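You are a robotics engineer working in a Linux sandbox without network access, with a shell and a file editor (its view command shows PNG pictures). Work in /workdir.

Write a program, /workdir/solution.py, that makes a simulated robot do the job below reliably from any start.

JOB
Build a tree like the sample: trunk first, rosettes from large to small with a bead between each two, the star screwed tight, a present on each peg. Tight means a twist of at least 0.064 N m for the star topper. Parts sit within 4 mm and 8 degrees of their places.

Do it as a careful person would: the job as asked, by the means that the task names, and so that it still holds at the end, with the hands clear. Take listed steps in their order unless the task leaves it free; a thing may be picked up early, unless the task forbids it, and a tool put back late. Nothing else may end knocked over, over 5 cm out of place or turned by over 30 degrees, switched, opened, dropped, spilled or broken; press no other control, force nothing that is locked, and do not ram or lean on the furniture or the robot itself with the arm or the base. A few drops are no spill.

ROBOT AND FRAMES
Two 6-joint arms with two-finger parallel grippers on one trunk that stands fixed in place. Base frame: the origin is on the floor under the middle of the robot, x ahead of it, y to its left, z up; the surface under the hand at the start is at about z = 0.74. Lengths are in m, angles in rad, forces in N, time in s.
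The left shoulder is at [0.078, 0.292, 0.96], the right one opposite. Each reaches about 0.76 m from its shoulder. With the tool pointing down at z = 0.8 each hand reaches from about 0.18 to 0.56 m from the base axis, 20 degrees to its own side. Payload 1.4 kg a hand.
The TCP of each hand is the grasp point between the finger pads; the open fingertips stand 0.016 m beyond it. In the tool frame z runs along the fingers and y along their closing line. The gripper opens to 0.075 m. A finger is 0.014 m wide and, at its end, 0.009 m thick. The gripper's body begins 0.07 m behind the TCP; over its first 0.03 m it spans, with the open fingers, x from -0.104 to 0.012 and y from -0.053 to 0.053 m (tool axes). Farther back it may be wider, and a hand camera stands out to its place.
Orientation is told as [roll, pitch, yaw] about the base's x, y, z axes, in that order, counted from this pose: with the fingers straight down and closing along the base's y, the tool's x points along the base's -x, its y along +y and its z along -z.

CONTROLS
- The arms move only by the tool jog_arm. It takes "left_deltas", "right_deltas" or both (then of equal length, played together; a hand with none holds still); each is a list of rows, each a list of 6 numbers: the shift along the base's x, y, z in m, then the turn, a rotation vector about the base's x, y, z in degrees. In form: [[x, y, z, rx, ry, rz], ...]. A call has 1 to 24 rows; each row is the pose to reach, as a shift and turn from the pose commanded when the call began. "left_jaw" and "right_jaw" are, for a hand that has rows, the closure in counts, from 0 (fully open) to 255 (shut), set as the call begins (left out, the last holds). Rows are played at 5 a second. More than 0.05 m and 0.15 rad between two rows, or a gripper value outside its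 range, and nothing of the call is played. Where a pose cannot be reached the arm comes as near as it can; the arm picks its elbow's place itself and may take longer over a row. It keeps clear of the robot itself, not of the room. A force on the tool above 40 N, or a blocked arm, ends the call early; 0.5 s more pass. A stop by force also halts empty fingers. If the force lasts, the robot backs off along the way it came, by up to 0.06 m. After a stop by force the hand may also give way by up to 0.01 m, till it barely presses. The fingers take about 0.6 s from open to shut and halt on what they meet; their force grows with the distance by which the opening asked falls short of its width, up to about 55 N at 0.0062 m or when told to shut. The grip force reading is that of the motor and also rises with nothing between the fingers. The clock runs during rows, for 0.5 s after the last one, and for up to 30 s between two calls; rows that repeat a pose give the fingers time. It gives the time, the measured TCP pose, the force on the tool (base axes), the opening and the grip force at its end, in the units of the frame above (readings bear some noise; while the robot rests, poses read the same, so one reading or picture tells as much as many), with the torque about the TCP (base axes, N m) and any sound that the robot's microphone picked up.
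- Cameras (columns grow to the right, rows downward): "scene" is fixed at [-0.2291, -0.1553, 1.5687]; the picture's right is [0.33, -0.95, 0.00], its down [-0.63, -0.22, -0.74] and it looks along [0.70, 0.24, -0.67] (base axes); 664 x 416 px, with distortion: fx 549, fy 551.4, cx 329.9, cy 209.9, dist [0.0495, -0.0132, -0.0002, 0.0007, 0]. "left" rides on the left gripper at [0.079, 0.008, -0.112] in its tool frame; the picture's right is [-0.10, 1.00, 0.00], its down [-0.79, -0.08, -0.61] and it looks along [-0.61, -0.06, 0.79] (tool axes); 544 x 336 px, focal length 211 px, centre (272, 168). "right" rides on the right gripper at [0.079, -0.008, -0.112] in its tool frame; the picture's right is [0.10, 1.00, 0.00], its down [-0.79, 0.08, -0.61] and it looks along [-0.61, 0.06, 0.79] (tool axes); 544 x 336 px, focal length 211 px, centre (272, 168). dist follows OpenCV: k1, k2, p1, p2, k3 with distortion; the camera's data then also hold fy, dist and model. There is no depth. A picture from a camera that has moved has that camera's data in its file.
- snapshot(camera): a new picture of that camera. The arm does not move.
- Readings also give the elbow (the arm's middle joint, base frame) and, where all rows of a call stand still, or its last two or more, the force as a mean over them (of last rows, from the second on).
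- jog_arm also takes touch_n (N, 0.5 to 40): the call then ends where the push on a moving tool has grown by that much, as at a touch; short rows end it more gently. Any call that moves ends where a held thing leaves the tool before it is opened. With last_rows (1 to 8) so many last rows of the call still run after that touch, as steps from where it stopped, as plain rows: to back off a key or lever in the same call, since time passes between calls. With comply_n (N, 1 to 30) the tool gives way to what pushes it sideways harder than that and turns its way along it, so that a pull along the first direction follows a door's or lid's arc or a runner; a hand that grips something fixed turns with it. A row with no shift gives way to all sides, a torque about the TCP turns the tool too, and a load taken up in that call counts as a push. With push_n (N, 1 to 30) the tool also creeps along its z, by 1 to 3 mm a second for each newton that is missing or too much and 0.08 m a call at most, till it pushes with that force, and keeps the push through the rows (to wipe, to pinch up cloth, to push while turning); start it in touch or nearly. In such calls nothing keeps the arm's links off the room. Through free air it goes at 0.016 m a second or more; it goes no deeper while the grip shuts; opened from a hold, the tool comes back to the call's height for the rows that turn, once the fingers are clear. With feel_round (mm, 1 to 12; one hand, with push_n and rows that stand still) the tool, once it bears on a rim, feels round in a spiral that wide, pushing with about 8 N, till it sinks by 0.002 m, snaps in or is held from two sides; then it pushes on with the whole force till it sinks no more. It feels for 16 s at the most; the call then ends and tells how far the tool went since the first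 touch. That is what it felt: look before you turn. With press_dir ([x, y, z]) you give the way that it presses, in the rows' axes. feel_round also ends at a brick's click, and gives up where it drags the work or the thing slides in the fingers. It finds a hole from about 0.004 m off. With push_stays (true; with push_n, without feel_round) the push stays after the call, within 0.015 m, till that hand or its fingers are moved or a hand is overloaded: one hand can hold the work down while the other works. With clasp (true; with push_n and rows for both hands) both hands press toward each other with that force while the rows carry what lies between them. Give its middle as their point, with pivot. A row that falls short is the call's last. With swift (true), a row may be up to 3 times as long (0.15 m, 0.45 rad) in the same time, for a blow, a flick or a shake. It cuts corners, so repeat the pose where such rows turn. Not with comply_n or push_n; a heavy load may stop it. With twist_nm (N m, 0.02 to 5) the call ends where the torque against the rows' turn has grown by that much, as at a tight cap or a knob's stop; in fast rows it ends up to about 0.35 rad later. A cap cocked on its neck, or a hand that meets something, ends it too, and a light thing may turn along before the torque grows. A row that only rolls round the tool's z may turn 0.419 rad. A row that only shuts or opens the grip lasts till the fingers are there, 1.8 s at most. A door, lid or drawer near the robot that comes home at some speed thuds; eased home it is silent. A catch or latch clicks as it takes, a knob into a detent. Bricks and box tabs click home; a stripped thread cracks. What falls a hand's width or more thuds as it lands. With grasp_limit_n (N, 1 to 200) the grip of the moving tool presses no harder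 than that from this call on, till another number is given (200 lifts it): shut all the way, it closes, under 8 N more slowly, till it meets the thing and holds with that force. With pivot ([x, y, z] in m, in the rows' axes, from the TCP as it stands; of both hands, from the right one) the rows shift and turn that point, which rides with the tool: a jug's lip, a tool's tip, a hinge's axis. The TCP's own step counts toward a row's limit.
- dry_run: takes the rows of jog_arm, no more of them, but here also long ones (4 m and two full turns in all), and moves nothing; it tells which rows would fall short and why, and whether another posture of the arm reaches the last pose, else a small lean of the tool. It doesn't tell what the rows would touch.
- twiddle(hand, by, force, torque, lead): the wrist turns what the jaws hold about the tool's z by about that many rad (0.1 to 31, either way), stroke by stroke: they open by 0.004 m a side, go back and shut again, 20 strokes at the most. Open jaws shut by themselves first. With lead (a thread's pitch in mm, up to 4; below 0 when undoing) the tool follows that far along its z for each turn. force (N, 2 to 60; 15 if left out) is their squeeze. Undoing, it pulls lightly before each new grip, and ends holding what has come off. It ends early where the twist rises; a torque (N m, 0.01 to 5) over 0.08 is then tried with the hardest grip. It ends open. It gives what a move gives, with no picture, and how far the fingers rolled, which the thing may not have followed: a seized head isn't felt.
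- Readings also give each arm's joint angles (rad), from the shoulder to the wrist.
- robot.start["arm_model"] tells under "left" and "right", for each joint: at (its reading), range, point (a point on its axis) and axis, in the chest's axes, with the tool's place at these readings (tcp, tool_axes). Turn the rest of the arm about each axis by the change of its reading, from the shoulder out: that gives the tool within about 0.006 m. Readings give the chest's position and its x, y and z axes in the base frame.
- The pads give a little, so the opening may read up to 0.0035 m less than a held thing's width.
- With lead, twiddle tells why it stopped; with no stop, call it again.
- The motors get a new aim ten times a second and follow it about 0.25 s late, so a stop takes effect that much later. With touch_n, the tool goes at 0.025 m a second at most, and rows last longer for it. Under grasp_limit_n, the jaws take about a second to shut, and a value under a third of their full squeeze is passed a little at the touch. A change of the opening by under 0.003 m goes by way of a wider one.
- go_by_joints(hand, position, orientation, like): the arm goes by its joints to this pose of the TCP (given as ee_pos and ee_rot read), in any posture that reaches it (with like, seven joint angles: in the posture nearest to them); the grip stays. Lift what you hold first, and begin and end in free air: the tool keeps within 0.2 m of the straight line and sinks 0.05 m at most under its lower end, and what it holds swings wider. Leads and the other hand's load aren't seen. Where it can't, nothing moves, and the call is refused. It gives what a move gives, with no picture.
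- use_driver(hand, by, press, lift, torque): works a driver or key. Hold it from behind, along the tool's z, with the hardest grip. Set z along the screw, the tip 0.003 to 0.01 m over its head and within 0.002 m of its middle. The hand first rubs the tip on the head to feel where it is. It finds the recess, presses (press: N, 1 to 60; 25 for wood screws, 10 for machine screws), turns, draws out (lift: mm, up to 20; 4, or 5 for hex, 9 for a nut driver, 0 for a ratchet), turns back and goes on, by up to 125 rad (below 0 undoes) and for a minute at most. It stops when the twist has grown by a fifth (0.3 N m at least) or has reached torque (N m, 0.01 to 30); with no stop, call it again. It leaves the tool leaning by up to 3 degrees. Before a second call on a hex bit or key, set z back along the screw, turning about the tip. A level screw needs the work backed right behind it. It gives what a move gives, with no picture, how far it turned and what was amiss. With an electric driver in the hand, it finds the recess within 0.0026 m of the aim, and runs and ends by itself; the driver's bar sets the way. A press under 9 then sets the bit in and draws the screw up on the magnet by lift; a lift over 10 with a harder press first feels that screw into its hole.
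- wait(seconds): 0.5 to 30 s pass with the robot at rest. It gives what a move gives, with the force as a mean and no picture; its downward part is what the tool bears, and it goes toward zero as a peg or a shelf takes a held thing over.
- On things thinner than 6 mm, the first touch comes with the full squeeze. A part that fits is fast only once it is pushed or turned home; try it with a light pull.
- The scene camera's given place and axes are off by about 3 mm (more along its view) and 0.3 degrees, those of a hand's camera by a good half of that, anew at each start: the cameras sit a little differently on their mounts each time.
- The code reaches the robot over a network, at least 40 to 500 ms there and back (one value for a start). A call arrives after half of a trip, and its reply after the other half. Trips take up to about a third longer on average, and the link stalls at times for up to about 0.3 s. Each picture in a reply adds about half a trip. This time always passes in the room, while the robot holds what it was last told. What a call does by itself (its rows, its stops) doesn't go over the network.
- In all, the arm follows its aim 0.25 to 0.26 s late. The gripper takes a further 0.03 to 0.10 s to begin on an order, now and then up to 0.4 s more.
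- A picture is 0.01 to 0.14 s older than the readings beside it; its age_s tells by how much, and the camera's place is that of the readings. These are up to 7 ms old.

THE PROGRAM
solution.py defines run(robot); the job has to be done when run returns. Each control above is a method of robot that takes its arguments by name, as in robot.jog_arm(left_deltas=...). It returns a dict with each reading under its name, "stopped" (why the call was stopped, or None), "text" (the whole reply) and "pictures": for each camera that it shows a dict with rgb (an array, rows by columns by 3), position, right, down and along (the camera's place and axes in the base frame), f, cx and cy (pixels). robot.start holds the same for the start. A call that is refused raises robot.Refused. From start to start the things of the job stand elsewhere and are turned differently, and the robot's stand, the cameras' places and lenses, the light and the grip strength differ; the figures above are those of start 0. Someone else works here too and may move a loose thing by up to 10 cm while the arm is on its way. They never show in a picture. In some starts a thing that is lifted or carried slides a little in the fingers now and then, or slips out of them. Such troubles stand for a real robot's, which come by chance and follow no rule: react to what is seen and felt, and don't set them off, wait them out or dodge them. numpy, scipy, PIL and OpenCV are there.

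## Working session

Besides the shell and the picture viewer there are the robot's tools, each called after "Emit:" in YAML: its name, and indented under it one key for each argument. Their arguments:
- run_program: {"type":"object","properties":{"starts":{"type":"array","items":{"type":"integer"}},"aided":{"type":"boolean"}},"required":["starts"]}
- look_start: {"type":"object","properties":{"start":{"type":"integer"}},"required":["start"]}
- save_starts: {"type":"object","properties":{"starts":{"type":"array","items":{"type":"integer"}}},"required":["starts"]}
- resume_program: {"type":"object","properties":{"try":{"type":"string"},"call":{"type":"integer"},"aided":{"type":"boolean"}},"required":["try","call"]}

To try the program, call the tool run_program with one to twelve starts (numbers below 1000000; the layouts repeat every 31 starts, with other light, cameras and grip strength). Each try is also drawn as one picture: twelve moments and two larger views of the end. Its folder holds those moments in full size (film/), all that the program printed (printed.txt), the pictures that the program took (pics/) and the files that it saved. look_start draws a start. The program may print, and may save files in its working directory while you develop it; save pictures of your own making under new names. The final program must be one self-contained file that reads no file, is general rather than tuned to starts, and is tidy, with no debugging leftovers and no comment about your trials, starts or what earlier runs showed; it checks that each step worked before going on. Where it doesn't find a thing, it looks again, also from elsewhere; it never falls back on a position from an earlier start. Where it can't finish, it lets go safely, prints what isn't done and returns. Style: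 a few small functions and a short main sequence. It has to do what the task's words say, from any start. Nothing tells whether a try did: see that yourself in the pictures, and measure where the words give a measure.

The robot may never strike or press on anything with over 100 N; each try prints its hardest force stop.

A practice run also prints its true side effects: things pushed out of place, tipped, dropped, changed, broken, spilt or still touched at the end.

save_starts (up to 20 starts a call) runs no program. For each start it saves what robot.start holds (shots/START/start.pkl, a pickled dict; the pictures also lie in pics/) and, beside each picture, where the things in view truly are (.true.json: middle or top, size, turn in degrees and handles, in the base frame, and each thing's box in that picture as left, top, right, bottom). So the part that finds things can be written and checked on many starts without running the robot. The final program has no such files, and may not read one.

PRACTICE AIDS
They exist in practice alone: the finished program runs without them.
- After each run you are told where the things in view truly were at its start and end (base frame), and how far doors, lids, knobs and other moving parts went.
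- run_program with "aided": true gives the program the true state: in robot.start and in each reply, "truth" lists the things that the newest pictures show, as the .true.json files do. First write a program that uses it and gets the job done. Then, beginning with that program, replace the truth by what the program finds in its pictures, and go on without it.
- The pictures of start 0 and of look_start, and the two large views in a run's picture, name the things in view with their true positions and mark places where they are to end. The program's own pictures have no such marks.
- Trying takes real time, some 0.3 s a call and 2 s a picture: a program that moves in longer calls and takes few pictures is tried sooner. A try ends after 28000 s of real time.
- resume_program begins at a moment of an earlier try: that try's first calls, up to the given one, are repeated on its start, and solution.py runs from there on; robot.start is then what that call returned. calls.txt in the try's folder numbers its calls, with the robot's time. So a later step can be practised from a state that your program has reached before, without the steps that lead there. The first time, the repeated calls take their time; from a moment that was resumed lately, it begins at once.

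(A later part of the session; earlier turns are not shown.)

```bash
cd /workdir; cat src/p3_map.py src/p4_rig.py
```

```text
@dataclass(eq=False)
class Thing:
    kind: str
    pose: Pose
    radius: float

    @property
    def height(self):
        return HEIGHTS[self.kind]

    @property
    def middle(self):
        return self.pose.world(UP * self.height / 2)

    def matches(self, kind, radius=None):
        return self.kind == kind and (radius is None or abs(self.radius - radius) < 0.0045)


@dataclass(eq=False)
class Sighting:
    """Where a picture shows the middle of a part's coloured patch."""
    picture: Picture
    kind: str
    pixel: np.ndarray

    @property
    def foot(self):
        return at_height(self.picture.on_plane(self.pixel, TABLE + PATCH_HEIGHTS[self.kind]), TABLE)


def blobs(picture, colour):
    """Middle, pixel count and surrounding pixels of each patch of a colour."""
    mask = cv2.morphologyEx((picture.colour(colour) > 0.5).astype(np.uint8), cv2.MORPH_CLOSE, np.ones((2, 2)),
                            anchor=(0, 0))
    count, labels, stats, middles = cv2.connectedComponentsWithStats(mask)
    for label in np.flatnonzero(stats[:, 4] >= 10)[1:]:
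        patch = (labels == label).astype(np.uint8)
        yield middles[label], stats[label, 4], cv2.dilate(patch, np.ones((7, 7))) > patch


def spot_parts(picture):
    """Patches of colour that may be loose parts, told apart by their size and what lies round them."""
    found = []
    for colour in ("brown", "red", "gold", "brass"):
        for pixel, area, rim in blobs(picture, colour):
            red, green, brass = (picture.colour(name)[rim].mean() for name in ("red", "green", "brass"))
            kind = {"brown": "trunk" if brass + red < 0.2 else None, "red": "bead" if brass < 0.035 else "present",
                    "gold": "rosette" if red < 0.1 and green > 0.35 else None,
                    "brass": "star" if red < 0.1 and green < 0.5 else None}[colour]
            if kind:
                sighting = Sighting(picture, kind, pixel)
                size = area / picture.scale(sighting.foot) ** 2 / PATCH_AREAS[kind]
                if 0.4 < size < 2.5 and np.all(np.abs(sighting.foot[:2] - [0.52, 0]) < [0.38, 0.7]):
                    found.append(sighting)
    return found


def group_sightings(sightings, gate):
    """Sightings of one kind that meet on the table, one for each picture, the best attested first."""
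    groups, feet = [], {sighting: sighting.foot for sighting in sightings}

    def company(leader):
        near = {s: np.linalg.norm(foot - feet[leader]) for s, foot in feet.items() if s.kind == leader.kind}
        return list({s.picture: s for s in sorted(near, key=near.get, reverse=True) if near[s] < gate}.values())

    while feet:
        groups.append(max(map(company, feet), key=len))
        for sighting in groups[-1]:
            del feet[sighting]
    return groups


def middle_of(group):
    weights = [(s.picture.scale(s.foot) * s.picture.rays(s.pixel)[2]) ** 2 for s in group]
    return np.average([s.foot for s in group], axis=0, weights=weights)


def sharpened(sightings):
    """The sightings whose outline bears them out, set to a fraction of a pixel."""
    kept = []
    for s in sightings:
        fit = fit_shape(s.picture, SHAPES[s.kind], Pose.upright(s.foot))
        if s.kind == "star":
            kept.append(s)
        elif fit.support > 0.55:
            kept.append(Sighting(s.picture, s.kind, s.picture.project(fit.pose.world(UP * PATCH_HEIGHTS[s.kind]))))
    return kept


def guess_wrist_offsets(calibration, sightings, settled):
    """Tries wrist offsets on a grid for the best agreement of one hand's sightings with each other and the rest."""
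    own = [s for s in sightings if s.picture.name == calibration.name]
    others = [s for s in sightings if s.picture.name in settled]
    pairs = np.array([[a.kind == b.kind and a.picture is not b.picture for b in own + others] for a in own])
    fixed = [s.foot for s in others]

    def agreement(degrees):
        calibration.set(np.r_[0, 0, 0, np.radians(degrees), np.zeros(9)], {s.picture for s in own})
        feet = np.array([s.foot for s in own] + fixed)
        gaps = ((feet[:len(own), None] - feet) ** 2).sum(2)
        return (np.exp(-gaps / (2 * 0.012 ** 2)) * pairs).sum() - 0.05 * np.square(degrees).sum()

    if own:
        agreement(max(itertools.product(np.arange(-6.8, 6.9, 1.7), repeat=3), key=agreement))


def spot_fingertips(picture):
    """Each fingertip's place in the tool's axes, and the pixel where it shows."""
    for sign in (-1, 1):
        tip = np.array([0, sign * picture.opening / 2, PAD_CORNER[2]])
        fit = fit_shape(picture, fingertip(sign), Pose(picture.tool.world(tip), picture.tool.R), reach=7.0)
        if fit.support > 0.75:
            yield picture, tip, picture.project(fit.pose.p)


def adjust(calibrations, pictures, groups, tips, noise):
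    """Fits the calibrations and the parts' places to all sightings at once."""
    groups = [group for group in groups if len(group) > 1 and group[0].kind != "star"]
    heights = [TABLE + PATCH_HEIGHTS[group[0].kind] for group in groups]
    seen = {picture: [(k, s.pixel) for k, group in enumerate(groups) for s in group if s.picture is picture]
            for picture in pictures}
    spread = np.tile(Calibration.SPREAD, len(calibrations))

    def misses(x):
        for calibration, values in zip(calibrations.values(), (x[:len(spread)] * spread).reshape(-1, 15)):
            if (calibration.values != values).any():
                calibration.set(values, pictures)
        points = np.column_stack([x[len(spread):].reshape(-1, 2) / 1000, heights])
        pixels = [picture.project(points[k]) - pixel for picture in pictures for k, pixel in seen[picture]]
        pixels += [picture.project(picture.tool.world(tip)) - pixel for picture, tip, pixel in tips]
        errors = np.ravel(pixels) / noise
        return np.r_[x[:len(spread)], np.sign(errors) * np.sqrt(4 * np.log1p(errors ** 2 / 4))]

    start = np.r_[np.concatenate([c.values for c in calibrations.values()]) / spread,
                  np.ravel([middle_of(group)[:2] * 1000 for group in groups])]
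    misses(least_squares(misses, start, max_nfev=12, ftol=1e-3).x)


def rosette_radius(pictures, foot):
    """The size whose paper best covers the green round a hub."""
    radii, reaches = np.arange(0.014, 0.085, 0.001), []
    for picture, angle in itertools.product(pictures, range(0, 360, 15)):
        spoke = foot + UP * 0.005 + np.outer(radii, heading(angle))
        if abs(heading(angle) @ unit(foot - picture.pose.p)) < 0.6 and picture.shows(spoke[[0, 10]]).all():
            green = sample(picture.colour("green"), picture.project(spoke))
            end = np.argmax(np.cumsum(green - 0.5) - 0.3 * np.cumsum(np.cumsum(green < 0.2) > 8))
            if green[:end + 1].mean() > 0.6 and picture.shows(spoke[min(end + 4, len(radii) - 1)]):
                reaches.append(radii[end] + PAPER_RIM)
    return np.median(reaches or [0.0])


def star_pose(pictures, foot, radius=0.012):
    """The star's place and the direction of its plate, from its silhouettes."""
    pictures = [picture for picture in pictures if picture.shows(foot + UP * STAR_MIDDLE, 10)]

    def fits(yaw, method):
        return [method(picture, SHAPES["star"], Pose.upright(foot, yaw), radius) for picture in pictures]

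    def best(yaws, method):
        return max(yaws, key=lambda yaw: sum(
            fit.support * picture.scale(foot) for fit, picture in zip(fits(yaw, method), pictures)))

    yaw = best(best(range(0, 180, 10), search_shape) + np.arange(-20, 21, 4), locate)
    group = [Sighting(picture, "star", picture.project(fit.pose.world(UP * PATCH_HEIGHTS["star"])))
             for fit, picture in zip(fits(yaw, search_shape), pictures) if fit.support > 0.55]
    return Pose.upright(middle_of(group), yaw) if group else None


def find_parts(pictures, sightings):
    """The loose parts that at least two pictures agree on."""
    things = []
    for group in group_sightings(sightings, 0.018):
        kind, foot = group[0].kind, middle_of(group)
        if len(group) > 1:
            pose = star_pose(pictures, foot) if kind == "star" else Pose.upright(foot)
            radius = rosette_radius(pictures, foot) if kind == "rosette" else RADII[kind]
            if pose and radius and all(np.linalg.norm(pose.p - thing.pose.p) > RADII[kind] + 0.01 for thing in things):
                things.append(Thing(kind, pose, radius))
    return things


def evidence(pictures, colour, patterns):
    """For each pattern of points, how much of a colour the pictures show there."""
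    return np.concatenate([sum(sample(picture.colour(colour), picture.project(part)).mean(-1) for picture in pictures)
                           for part in np.array_split(patterns, len(patterns) // 20000 + 1)])


def upright_line(low, high):
    return np.outer(np.linspace(low, high, 12), UP)


def find_pattern(pictures, colour, low, high, step, pattern):
    """Where on the floor, between two corners, a pattern of points shows most of a colour; and how much."""
    grid = np.stack(np.meshgrid(*(np.arange(a, b, step) for a, b in zip(low, high)), 0), axis=-1).reshape(-1, 3)
    scores = evidence(pictures, colour, grid[:, None] + pattern)
    top = (scores >= 0.9 * scores.max()) & (np.linalg.norm(grid - grid[scores.argmax()], axis=1) < 8 * step)
    return grid[top].mean(0), scores.max()


def find_tree(pictures, low, high):
    """The foot of a built tree between two corners."""
    cone = np.array([0.8 * radius * heading(angle) + UP * (DECK + 0.033 + 0.035 * level)
                     for level, radius in enumerate(ROSETTE_RADII) for angle in range(0, 360, 36)])
    return find_pattern(pictures, "green", low, high, 0.005, cone)[0]


def stand_from_pegs(pictures, axis, doubt):
    """The stand's pose at the rod's tip, from its two pegs round an axis that may be this far off; or None."""
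    def search(yaw):
        pegs = [sign * PEG_OFFSET * heading(yaw) + UP * (DECK + up) for sign in (-1, 1) for up in (0.003, 0.007)]
        return *find_pattern(pictures, "wood", axis[:2] - doubt, axis[:2] + doubt + 1e-4, 0.001, np.array(pegs)), yaw

    foot, score, yaw = max(map(search, range(180)), key=lambda found: found[1])
    return Pose.upright(at_height(foot, ROD_TOP), yaw) if score > 0.7 else None


def find_stand(pictures, bare_from):
    """The stand's pose from the rod above `bare_from` and the pegs; or None."""
    line = upright_line(bare_from, SHOULDER_OF_ROD)
    near, _ = find_pattern(pictures, "wood", (0.3, -0.3), (0.75, 0.3), 0.003, line)
    rod, score = find_pattern(pictures, "wood", near[:2] - 0.006, near[:2] + 0.006, 0.0005, line)
    return stand_from_pegs(pictures, rod, 0) if score > 1.2 else None


class Trouble(Exception):
    """A step did not work; the message says what was seen or felt."""


class Hands:
    """The robot, moved in true poses. It tracks where each arm was told to be."""

    def __init__(self, robot):
        self.robot, self.state = robot, robot.start
        self.calibrations = {name: Calibration(name) for name in (*SIDES, "scene")}
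        self.told = {side: self.read(side) for side in SIDES}

    def read(self, side):
        angles = self.state[side + "_ee_rot"]
        return Pose(np.array(self.state[side + "_ee_pos"]), Rotation.from_euler("xyz", angles).as_matrix() @ TOOL_DOWN)

    def pose(self, side):
        return self.calibrations[side].true(self.read(side))

    def aim(self, side):
        return self.calibrations[side].true(self.told[side])

    def opening(self, side):
        return self.state[side + "_gripper_width"]

    def spheres(self, side):
        return self.calibrations[side].spheres(self.pose(side), self.opening(side))

    def snap(self, name):
        data = self.robot.snapshot(camera=name)["pictures"][name]
        hand = (self.read(name), self.opening(name)) if name in SIDES else ()
        return self.calibrations[name].correct(Picture(name, data, *hand))

    def play(self, side, poses, step=0.04, angle=0.13, opening=None, **options):
        """Moves through the poses; returns why the arm stopped short of the last, if it did."""
        rows = [self.told[side]]
        for pose in poses:
            for row in rows[-1].steps_to(self.calibrations[side].reading(pose), step, angle):
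                rows += paced(side, rows[-1], row)
        if opening is not None:
            options[side + "_jaw"] = int(np.clip(round(255 * (1 - opening / FULL_OPENING)), 0, 255))
        for first in range(1, len(rows), 24):
            told, batch = self.told[side], rows[first:first + 24]
            deltas = [np.r_[row.p - told.p, np.degrees(turn_vector(row.R @ told.R.T))].tolist() for row in batch]
            self.state = self.robot.jog_arm(**{side + "_deltas": deltas}, **options)
            stop = self.state["stopped"] or next((key for key in self.state if "out of reach" in key), None)
            self.told[side] = self.read(side) if stop else batch[-1]
            if stop:
                return stop
        return None

    def move(self, side, *poses, **options):
        stop = self.play(side, poses, **options)
        if stop:
            raise Trouble(f"the {side} arm stopped: {stop}")

    def rest(self, side):
        aim = self.aim(side)
        self.move(side, *[aim] * (3 if self.calibrations[side].room(aim) > 0.015 else 9))

    def trust_reading(self, side, share=1.0):
        """Takes a share of the arm's lag in free air as lasting, so that the next move makes up for it."""
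        self.told[side] = self.told[side].toward(self.read(side), share)

    def settle(self, side, goal, tolerance, point=PAD_CORNER):
        """Nudges the arm till a point of the tool lies within (sideways, vertical) limits of its goal.

        A stretched arm answers a nudge late and too strongly."""
        room = self.calibrations[side].room(goal)
        gain = np.array([0.9, 0.9, 0.7]) * np.interp(room, (0.008, 0.025), (0.4, 1))
        for _ in range(5):
            if room < 0.015:
                self.rest(side)
            miss = self.pose(side).world(point) - goal.world(point)
            if np.linalg.norm(miss[:2]) < tolerance[0] and abs(miss[2]) < tolerance[1]:
                break
            self.told[side] = self.told[side].shifted(miss * gain)
            self.move(side, goal)

    def set_fingers(self, side, opening, force=None):
        options = {"grasp_limit_n": force} if force else {}
        self.play(side, [self.aim(side)] * (5 if force else 2), opening=opening, **options)
        return self.opening(side)


class Bench:
    """What is known of the work: the stand, the sample, the loose parts and those in place."""

    def __init__(self):
        self.stand = self.sample = self.table = None
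        self.wall, self.loose, self.placed = NEAREST_WALL, [], []

    @property
    def tree(self):
        return [part for part in self.placed if part.kind != "present"]

    @property
    def stack_top(self):
        return DECK + sum(part.height for part in self.tree)

    def peg(self, side):
        """The pose of the top of the peg on one arm's side."""
        tops = [self.stand.world(np.array([sign * PEG_OFFSET, 0, DECK + PEG_HEIGHT - ROD_TOP])) for sign in (-1, 1)]
        return Pose.upright(max(tops, key=lambda top: top[1] * OUTWARD[side]))

    def free_pegs(self):
        return [side for side in SIDES if all(np.linalg.norm(part.pose.p - self.peg(side).p) > 0.03 for part in self.placed)]

    def shift_stand(self, stand):
        for part in self.placed:
            part.pose = stand.carrying(part.pose.seen_from(self.stand))
        self.stand = stand

    def whole_tree(self):
        feet = DECK + np.cumsum([0] + [HEIGHTS[kind] for kind, _ in TREE])
        return [Thing(kind, Pose.upright(at_height(self.stand.p, z)), radius) for (kind, radius), z in zip(TREE, feet)]

    def tree_before(self, thing):
        """The tree as it will stand when a part's last turn has come."""
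        tree = self.whole_tree()
        return tree[:max((k for k, part in enumerate(TREE) if thing.matches(*part)), default=len(TREE))]

    def columns(self, things):
        """The robot's body, the room and the given things as upright cylinders (x, y, radius, top)."""
        columns = [(-99.84, 0, 100, 0.875), *((*arm_base(side)[:2], 0.07, 1.04) for side in SIDES)]
        if self.stand:
            deck = [(x, 0, .061) for x in (-.048, 0, .048)] + [(x, y, .025) for x in (-.083, .083) for y in (-.035, .035)]
            columns += [(*self.stand.world(np.array([x, y, 0]))[:2], radius, DECK) for x, y, radius in deck]
            columns += [(*self.stand.p[:2], 0.004, ROD_TOP), (0.4, self.wall + 100, 100, 2)]
            columns += [(*self.sample[:2], 0.11, 0.8), (*self.sample[:2], 0.06, 1.06)]
        for thing in things:
            top = thing.middle[2] + thing.height / 2
            if thing.kind == "rosette":
                columns.append((*thing.middle[:2], thing.radius, top - thing.height + PAPER_TOP))
            columns.append((*thing.middle[:2], RADII[thing.kind], top))
        return np.array(columns)

    def things(self):
        return self.loose + self.placed

    def all_found(self):
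        found = sorted(self.things(), key=lambda thing: (thing.kind, thing.radius))
        return len(found) == len(PARTS) and all(thing.matches(*part) for thing, part in zip(found, sorted(PARTS)))

    def may_be_loose(self, sighting):
        """False for what shows of the sample, of the parts in place, or of other work."""
        foot, ray = sighting.foot, sighting.picture.rays(sighting.pixel)
        hidden = any(np.linalg.norm(cross(part.middle - sighting.picture.pose.p, ray)) < part.height * 0.8
                     for part in self.placed)
        on_stand = np.all(np.abs(self.stand.local(foot)[:2]) < [0.11, 0.055])
        of_sample = np.linalg.norm((foot - self.sample)[:2] - [0.02, 0]) < 0.13 or foot[0] > self.sample[0]
        return not (hidden or on_stand or of_sample) and abs(foot[1] - self.stand.p[1]) < 0.58

    def sightings(self, pictures):
        return sharpened([s for picture in pictures for s in spot_parts(picture) if self.may_be_loose(s)])

    def calibrate(self, calibrations, pictures):
        """Learns the arms' and cameras' errors from the first pictures; False if they don't show the stand."""
        sightings = [s for picture in pictures for s in spot_parts(picture)]
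        guess_wrist_offsets(calibrations["left"], sightings, ["scene"])
        guess_wrist_offsets(calibrations["right"], sightings, ["scene", "left"])
        tips = [tip for picture in pictures if picture.name in SIDES for tip in spot_fingertips(picture)]
        adjust(calibrations, pictures, group_sightings(sightings, 0.025), tips, noise=1.5)
        for noise in (0.8, 0.3):
            self.stand = find_stand(pictures, DECK + 0.01)
            if not self.stand:
                return False
            self.sample = find_tree(pictures, self.stand.p[:2] + [0.2, -0.4], self.stand.p[:2] + [0.55, 0.4])
            self.wall = self.stand.p[1] + WALL_FROM_STAND
            adjust(calibrations, pictures, group_sightings(self.sightings(pictures), 0.02), tips, noise)
        return True

    def update(self, pictures):
        if self.stack_top < SHOULDER_OF_ROD - 0.03:
            self.shift_stand(find_stand(pictures, self.stack_top + 0.005) or self.stand)
        elif len(self.free_pegs()) == 2:
            axis = find_tree(pictures, self.stand.p[:2] - 0.11, self.stand.p[:2] + 0.11)
            self.shift_stand(stand_from_pegs(pictures, axis, 0.007) or self.stand)
        self.loose = find_parts(pictures, self.sightings(pictures))
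        if self.table is None:
            self.table = np.array([self.stand.p[:2], *(thing.pose.p[:2] for thing in self.loose)])
```

```bash
cd /workdir; sed -n 1,330p src/p5_job.py
```

```text
MOST_LEAN, LEAST_GAP, TWIST = 7, -0.005, 0.12
TILTS = (47, 44, 50, 40, 53, 35, 56, 30, 59, 25)
FAR_GRIPS = tuple(itertools.product(range(57, 69), (16, 22, 28, 35)))
# Where the left hand looks from (x, y, z, yaw, tilt): over the whole table, and closer, counted from the stand.
OVERVIEWS = ((.27, .15, 1.04, -5, 8), (.34, .17, 1.06, -15, 33), (.32, .36, 1.05, 8, 22))
CLOSER_VIEWS = ((-.06, .17, .97, -25, 22), (-.12, .33, .97, 0, 15), (-.3, .24, 1.0, 0, 0))
TAPS = np.array([(-0.5, 0), (-1.5, 0), (-1, 1.5), (-1, -1.5), (0.7, 0), (-2.5, 0)]) / 1000


@dataclass
class Grasp:
    """A way to take a part from the table. A roll swings the camera off the table, for a longer reach."""
    side: str
    thing: Thing
    yaw: float
    tilt: float
    width: float
    roll: float = 0.0
    gap: float = -1.0
    merit: float = -1.0

    @property
    def opening(self):
        return min(self.width + (0.045 if self.thing.kind == "star" else 0.018 if self.roll else 0.022), FULL_OPENING)

    def pose(self, foot=None):
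        foot = self.thing.pose.p if foot is None else foot
        corner = foot + UP * (GRIP_HEIGHTS[self.thing.kind] + (0.002 if self.roll else 0)) + GRIP_DEPTH * heading(self.yaw)
        return Pose.aimed(corner, self.yaw, self.tilt, PAD_CORNER, self.roll)

    def hover(self):
        rise = self.thing.height - GRIP_HEIGHTS[self.thing.kind] + 0.014
        return self.pose().shifted(UP * rise - 0.015 * heading(self.yaw - self.roll))


@dataclass
class Hold:
    """A part in a hand; `grip` is its pose in the tool's axes, `place` the part as it is to end."""
    side: str
    thing: Thing
    grip: Pose
    width: float
    taken_at: float
    roll: float
    lean: float = 0.0
    place: Thing = None

    @property
    def tilt(self):
        return np.degrees(np.arccos(-self.grip.R[2, 2]))

    @property
    def lean_on_table(self):
        """A hand at its longest reach leaves a part a little steeper than it took it, to keep its camera clear."""
        return -4.0 if self.roll else 0.0

    @property
    def shape(self):
        return SHAPES["star's foot" if self.thing.kind == "star" else self.thing.kind]

    def tool_for(self, foot, yaw, tilt=None):
        """The tool's pose that puts the part's foot there; with a tilt, the part has turned upright between the pads."""
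        if tilt is None:
            return Pose.aimed(foot, yaw, self.tilt + self.lean, self.grip.p, self.roll)
        pads = UP * (GRIP_HEIGHTS[self.thing.kind] + 0.005)
        return Pose.aimed(foot + pads, yaw, tilt, self.grip.world(pads))

    def spheres(self):
        thing, rim = self.thing, self.thing.radius - 0.01
        if thing.kind == "rosette":
            spheres = [(*(rim * heading(angle) + UP * 0.008), 0.011) for angle in range(0, 360, 20)]
        else:
            spheres = [(0, 0, z, thing.radius) for z in (thing.radius * 0.8, thing.height - thing.radius * 0.8)]
        return np.array([(*self.grip.world(np.array(sphere[:3])), sphere[3]) for sphere in spheres])


class Job:
    def __init__(self, robot):
        self.hands, self.bench = Hands(robot), Bench()
        self.arms = self.hands.calibrations
        self.hold = self.unsure = None

    def holds(self, side):
        return self.hold is not None and self.hold.side == side

    # Getting about

    def space(self, side, opening=None, things=None, alone=False):
        columns = self.bench.columns(self.bench.things() if things is None else things)
        load = self.hold.spheres() if self.holds(side) else None
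        return Space(self.arms[side], columns, self.hands.opening(side) if opening is None else opening, load,
                     None if alone else self.hands.spheres(OTHER[side]))

    def go(self, side, goal, opening=None):
        way = self.space(side, opening).route(self.hands.pose(side), goal)
        if way is None and not self.holds(OTHER[side]):
            self.park(OTHER[side], detour=False)
            way = self.space(side, opening).route(self.hands.pose(side), goal)
        if way is None:
            raise Trouble(f"the {side} arm has no free way")
        self.hands.move(side, *[pose for via in way[:-1] for pose in (via, via)], goal, opening=opening)
        self.hands.rest(side)
        self.hands.trust_reading(side, 0.6)

    def side_pose(self, side, x, y, z, yaw, tilt, origin=np.zeros(3)):
        """A pose given for the left hand, mirrored for the right one and kept off the robot and the wall."""
        point = np.array([max(origin[0] + x, 0.27), min(origin[1] + y * OUTWARD[side], self.bench.wall - 0.11), z])
        return Pose.aimed(point, yaw * OUTWARD[side], tilt)

    def park(self, side, detour=True):
        goal = self.side_pose(side, 0.35, 0.38, 1.11, 15, 43)
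        if detour:
            self.go(side, goal)
        else:
            self.hands.move(side, *self.space(side).route(self.hands.pose(side), goal) or [])

    def make_room(self, side, *poses, margin=0.03):
        """Parks the other arm if it is near any of these poses."""
        if any(self.space(side).gap(pose) < min(margin, self.space(side, alone=True).gap(pose)) for pose in poses):
            self.park(OTHER[side])

    def looks(self, views, inward, origin=np.zeros(3)):
        """A picture from each of these views that each hand can get to."""
        for (x, y, *rest), side in itertools.product(views, SIDES):
            goal = self.side_pose(side, x, y - inward, *rest, origin)
            if self.space(side, FULL_OPENING, alone=True).gap(goal) > 0.01:
                self.make_room(side, goal, margin=0.005)
                self.go(side, goal, FULL_OPENING)
                yield self.hands.snap(side)

    def survey(self, inward=0.0):
        """Maps the table from both hands and the scene camera, and looks closer if a part is missing."""
        pictures = [*self.looks(OVERVIEWS, inward), self.hands.snap("scene")]
        if not self.bench.stand and not self.bench.calibrate(self.hands.calibrations, pictures):
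            raise Trouble("the stand is not to be seen")
        self.bench.update(pictures)
        if not self.bench.all_found():
            self.bench.update([*pictures, *self.looks(CLOSER_VIEWS, inward, self.bench.stand.p)])

    # Taking and leaving parts

    def tilt_at_rod(self, side, kind):
        """The least tilt with which a hand brings a part over the rod."""
        corner = self.bench.stand.p + UP * (GRIP_HEIGHTS[kind] + HOVER + 0.01)
        return next((tilt for tilt in range(20, 90)
                     if self.arms[side].room(Pose.aimed(corner, radial(side, corner), tilt, PAD_CORNER)) > 0.014), 90)

    def grasps(self, thing, side, things, to_rod):
        """Ways for one hand to take a part among these things, each with its merit."""
        outward = radial(side, thing.pose.p)
        far = thing.kind == "present" and np.linalg.norm((thing.pose.p - arm_base(side))[:2]) > 0.69
        offsets = sorted(range(-39, 40, 3) if far else range(-90, 91, 10), key=abs)
        headings = [(outward + off, 2 * RADII[thing.kind], abs(off) * 2e-5) for off in offsets]
        if thing.kind == "star":
            plate = bearing(thing.pose.R[:, 0])
            headings = [(plate + quarter + off, 0.048 if quarter % 180 else 0.010,
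                         abs(off) * 1e-4 + (0.005 if quarter % 180 else 0))
                        for quarter in range(0, 360, 90) for off in (-16, -8, 0, 8, 16)]
        columns = self.bench.columns([other for other in things if other is not thing])
        needed = self.tilt_at_rod(side, thing.kind) if to_rod else 0
        for tilt, roll in [*itertools.product(TILTS, [0]), *(FAR_GRIPS if far else ())]:
            lean = max(needed - tilt, 0)
            for yaw, width, cost in headings if lean <= MOST_LEAN else []:
                grasp = Grasp(side, thing, yaw, tilt, width, roll * OUTWARD[side])
                space = Space(self.arms[side], columns, grasp.opening)
                grasp.gap = min(space.gap(grasp.pose()), space.gap(grasp.hover()))
                ease = np.interp(self.arms[side].room(grasp.pose()), (0, 0.015, 0.03, 0.08), (-0.015, -0.005, -0.002, 0))
                awkward = cost + abs(tilt - 46) * 1e-4 + lean * 1e-3 + (0.012 + roll * 1e-4 if roll else 0)
                grasp.merit = min(grasp.gap, 3 * grasp.gap, 0.012) + ease - awkward
                yield grasp

    def best_grasp(self, candidates, sides=SIDES, things=None, to_rod=False):
        things = self.bench.things() if things is None else things
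        grasps = (grasp for thing in candidates for side in sides for grasp in self.grasps(thing, side, things, to_rod))
        return max(grasps, key=lambda grasp: grasp.merit, default=None)

    def in_reach(self, thing, things, sides=SIDES, gap=0.004):
        grasps = (grasp for side in sides for grasp in self.grasps(thing, side, things, thing.kind != "present"))
        return any(grasp.gap > gap and not grasp.roll for grasp in grasps)

    def look_poses(self, grasp):
        """A pose from which the hand's camera looks down on the part, and the hover pose."""
        hover, foot, space = grasp.hover(), grasp.thing.pose.p, self.space(grasp.side, grasp.opening)
        highs = [hover.turned(hover.R[:, 1] * np.radians(angle), foot).shifted(UP * up - heading(grasp.yaw) * back)
                 for angle, up, back in itertools.product((22, 14, 7, 0), (.02, .04, .06), (.01, .03, .05, -.01))]
        return max(highs, key=lambda high: min(space.gap(high), 0.01, space.arm.room(high) / 2)), hover

    def close_look(self, grasp):
        """The part's pose as the hand's camera finds it on the way to its hover pose, or None."""
        side, thing, pictures = grasp.side, grasp.thing, []
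        for pose in self.look_poses(grasp):
            self.go(side, pose, grasp.opening)
            pictures.append(self.hands.snap(side))
            if locate(pictures[-1], SHAPES[thing.kind], thing.pose, 0.025).support < 0.25:
                return None
        pose = thing.kind == "star" and star_pose(pictures, thing.pose.p, radius=0.02) or thing.pose
        return find_standing(pictures, SHAPES[thing.kind], pose)

    def pick(self, candidates, sides=SIDES, to_rod=False):
        for _ in range(3):
            grasp = self.best_grasp(candidates, sides, to_rod=to_rod)
            if grasp is None or grasp.gap < LEAST_GAP:
                raise Trouble("the part is not to be seen" if grasp is None else "no hand can get at the part")
            side, thing, planned = grasp.side, grasp.thing, grasp.thing.pose
            self.make_room(side, grasp.hover(), grasp.pose())
            seen = self.close_look(grasp)
            if seen is None:
                raise Trouble(f"the {thing.kind} is not where it was")
            thing.pose = Pose(at_height(seen.p, TABLE), seen.R)
            turned = abs(wrap(bearing(seen.R[:, 0]) - bearing(planned.R[:, 0]), 180))
            if np.linalg.norm(seen.p - planned.p) < 0.01 and turned < 12 and self.arms[side].room(grasp.pose(seen.p)) > 0.001:
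                return self.take(grasp, seen)
            candidates = [thing]
        raise Trouble("the part does not stay put")

    def take(self, grasp, seen):
        side, thing, goal = grasp.side, grasp.thing, grasp.pose(seen.p)
        above = goal.shifted(UP * 0.006)
        self.hands.move(side, goal.shifted(UP * 0.018), above, step=0.012)
        self.hands.trust_reading(side, 0.7)
        self.hands.move(side, goal, step=0.003)
        self.hands.settle(side, goal, (0.0025, 0.003) if thing.height > 0.02 else (0.002, 0.0012))
        width = self.hands.set_fingers(side, 0, GRIP_FORCE)
        tool = self.hands.pose(side)
        if abs(width - grasp.width + 0.001) > (0.009 if grasp.roll else 0.005):
            self.hands.set_fingers(side, grasp.opening)
            self.hands.move(side, grasp.hover())
            raise Trouble(f"the fingers closed to {width * 1000:.0f} mm on the {thing.kind}")
        plate = tool.yaw + (90 if grasp.width > 0.04 else 0)
        grip = Pose.upright(seen.p, plate).seen_from(tool)
        grip.p[1] = goal.local(seen.p)[1]
        self.hold = Hold(side, thing, grip, width, grasp.yaw, grasp.roll)
        self.bench.loose.remove(thing)
        lifted = goal.shifted(UP * 0.03)
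        self.hands.move(side, above, lifted if self.arms[side].room(lifted) > 0.015 else grasp.hover(), step=0.015)

    def part_from(self):
        """Notes that the part has left the hand; if it had a place to go to, it may be there."""
        self.hold, self.unsure = None, self.hold.place
        if self.unsure:
            self.bench.placed.append(self.unsure)

    def let_go(self, up=0.012, back=0.025):
        """Opens the fingers and draws the hand this far clear of the part."""
        side, thing, width = self.hold.side, self.hold.thing, self.hold.width
        self.part_from()
        self.hands.set_fingers(side, min(width + (0.04 if thing.kind == "star" else 0.014), FULL_OPENING))
        here = self.hands.aim(side)
        self.hands.play(side, [here.shifted(UP * up - heading(here.yaw) * (RADII[thing.kind] + back))], step=0.015)

    def find_grip(self):
        """Sees through the hand's own camera how the part lies in the fingers now; returns the picture, or None."""
        hold, picture = self.hold, self.hands.snap(self.hold.side)
        fit = locate(picture, hold.shape, picture.tool.carrying(hold.grip), 0.014, behind="dark")
        if fit.support < 0.4:
            return None
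        hold.grip = Pose(picture.tool.local(fit.pose.p), hold.grip.R)
        return picture

    def free_spot(self, takers):
        """A place and heading to stand the held part, where one of `takers` can get it with the tree built."""
        side, thing, others = self.hold.side, self.hold.thing, self.bench.loose
        later, columns = [*others, *self.bench.whole_tree()], self.bench.columns(self.bench.things())
        hull = cv2.convexHull(self.bench.table.astype(np.float32))
        spots = [np.array([x, y, TABLE]) for x in np.arange(0.3, 0.7, 0.02) for y in np.arange(-0.5, 0.5, 0.02)
                 if cv2.pointPolygonTest(hull, (x, y), True) > 0]
        room = gaps_to_columns(np.c_[spots, np.full(len(spots), thing.radius)], self.bench.columns(later))
        needed = filter(None, (self.best_grasp([other], to_rod=other.kind != "present") for other in others))
        lanes = [self.arms[grasp.side].spheres(grasp.pose(), grasp.opening) for grasp in needed]
        for margin, k in itertools.product((0.008, 0.004, 0.001), np.argsort(-room)[:np.sum(room > 0.015)]):
            trial = Thing(thing.kind, Pose.upright(spots[k]), thing.radius)
            column = np.array([[*spots[k][:2], thing.radius, TABLE + thing.height]])
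            if any(gaps_to_columns(lane, column).min() < margin for lane in lanes):
                continue
            for yaw in radial(side, spots[k]) + np.array([0, -20, 20, -40, 40, -60, 60]):
                leave = Grasp(side, trial, yaw, self.hold.tilt + self.hold.lean_on_table, self.hold.width, self.hold.roll)
                space = Space(self.arms[side], columns, leave.opening)
                if (min(space.gap(leave.pose()), space.gap(leave.hover())) > margin and space.arm.room(leave.hover()) > 0.015
                        and self.in_reach(trial, later, takers, margin)):
                    return spots[k], yaw
        raise Trouble("there is no free place on the table")

    def set_down(self, spot, yaw):
        hold = self.hold
        hold.lean, hold.place = hold.lean_on_table, None
        goal = hold.tool_for(spot, yaw)
        over = max(goal.shifted(UP * 0.04), goal.shifted(UP * 0.025 - 0.015 * heading(yaw)),
                   key=lambda pose: min(self.arms[hold.side].room(pose), 0.015))
        self.make_room(hold.side, goal, over)
        self.go(hold.side, over)
        self.find_grip()
        self.hands.move(hold.side, *(hold.tool_for(spot + UP * up, yaw) for up in (0.01, -0.002)), step=0.008)
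        hold.thing.pose = Pose.upright(spot, bearing(self.hands.pose(hold.side).carrying(hold.grip).R[:, 0]))
        self.bench.loose.append(hold.thing)
        self.let_go(up=hold.thing.height - GRIP_HEIGHTS[hold.thing.kind] + 0.014, back=0)

    def put_back(self):
        self.set_down(self.hold.thing.pose.p, self.hold.taken_at)

    # Fitting parts onto the rod and the pegs

    def watch(self, side, point, elevations):
        """Brings one hand's camera to where it sees a point from beside the other hand."""
        space, worker = self.space(side, FULL_OPENING), self.hands.pose(OTHER[side])
        if self.hold:
            load = self.hold.spheres()
            space.other_arm = np.vstack([space.other_arm, np.c_[worker.world(load[:, :3]), load[:, 3]]])
        views = []
        for off, distance, elevation in itertools.product(range(-40, 41, 10), (.25, .28, .31), elevations):
            yaw = radial(side, point) + off
            camera = point + distance * (UP * np.tan(np.radians(elevation)) - heading(yaw))
            pose = Pose.aimed(camera, yaw, 60 - elevation, CAMERA)
            sight = np.c_[np.linspace(camera, point, 30)[10:-3], np.zeros(17)]
            views.append((min(space.gap(pose), 0.025) + np.clip(gaps_to_columns(sight, space.columns).min(), 0, 0.012)
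                          + 0.02 * abs(np.sin(np.radians(yaw - worker.yaw))) - 0.02 * distance - abs(off) * 3e-5, pose))
        pose = max(views, key=lambda view: view[0])[1]
        if np.linalg.norm(pose.p - self.hands.pose(side).p) > 0.012 or self.hands.opening(side) < 0.07:
            self.go(side, pose, FULL_OPENING)

    def offset_from(self, pin, shape):
        """The held part's foot as seen from the top of a pin by both hands' cameras; None if they don't show both."""
        hold, own = self.hold, self.find_grip()
        if own is None:
            return None
        part, other = own.tool.carrying(hold.grip), self.hands.snap(OTHER[hold.side])
        foot = locate(other, hold.shape, part, 0.012, 0.005, "dark")
        tops = [locate(picture, shape, pin, 0.012, 0.004, "green", lean=0.015) for picture in (own, other)]
        if min(foot.support, *(top.support for top in tops)) < 0.3:
```

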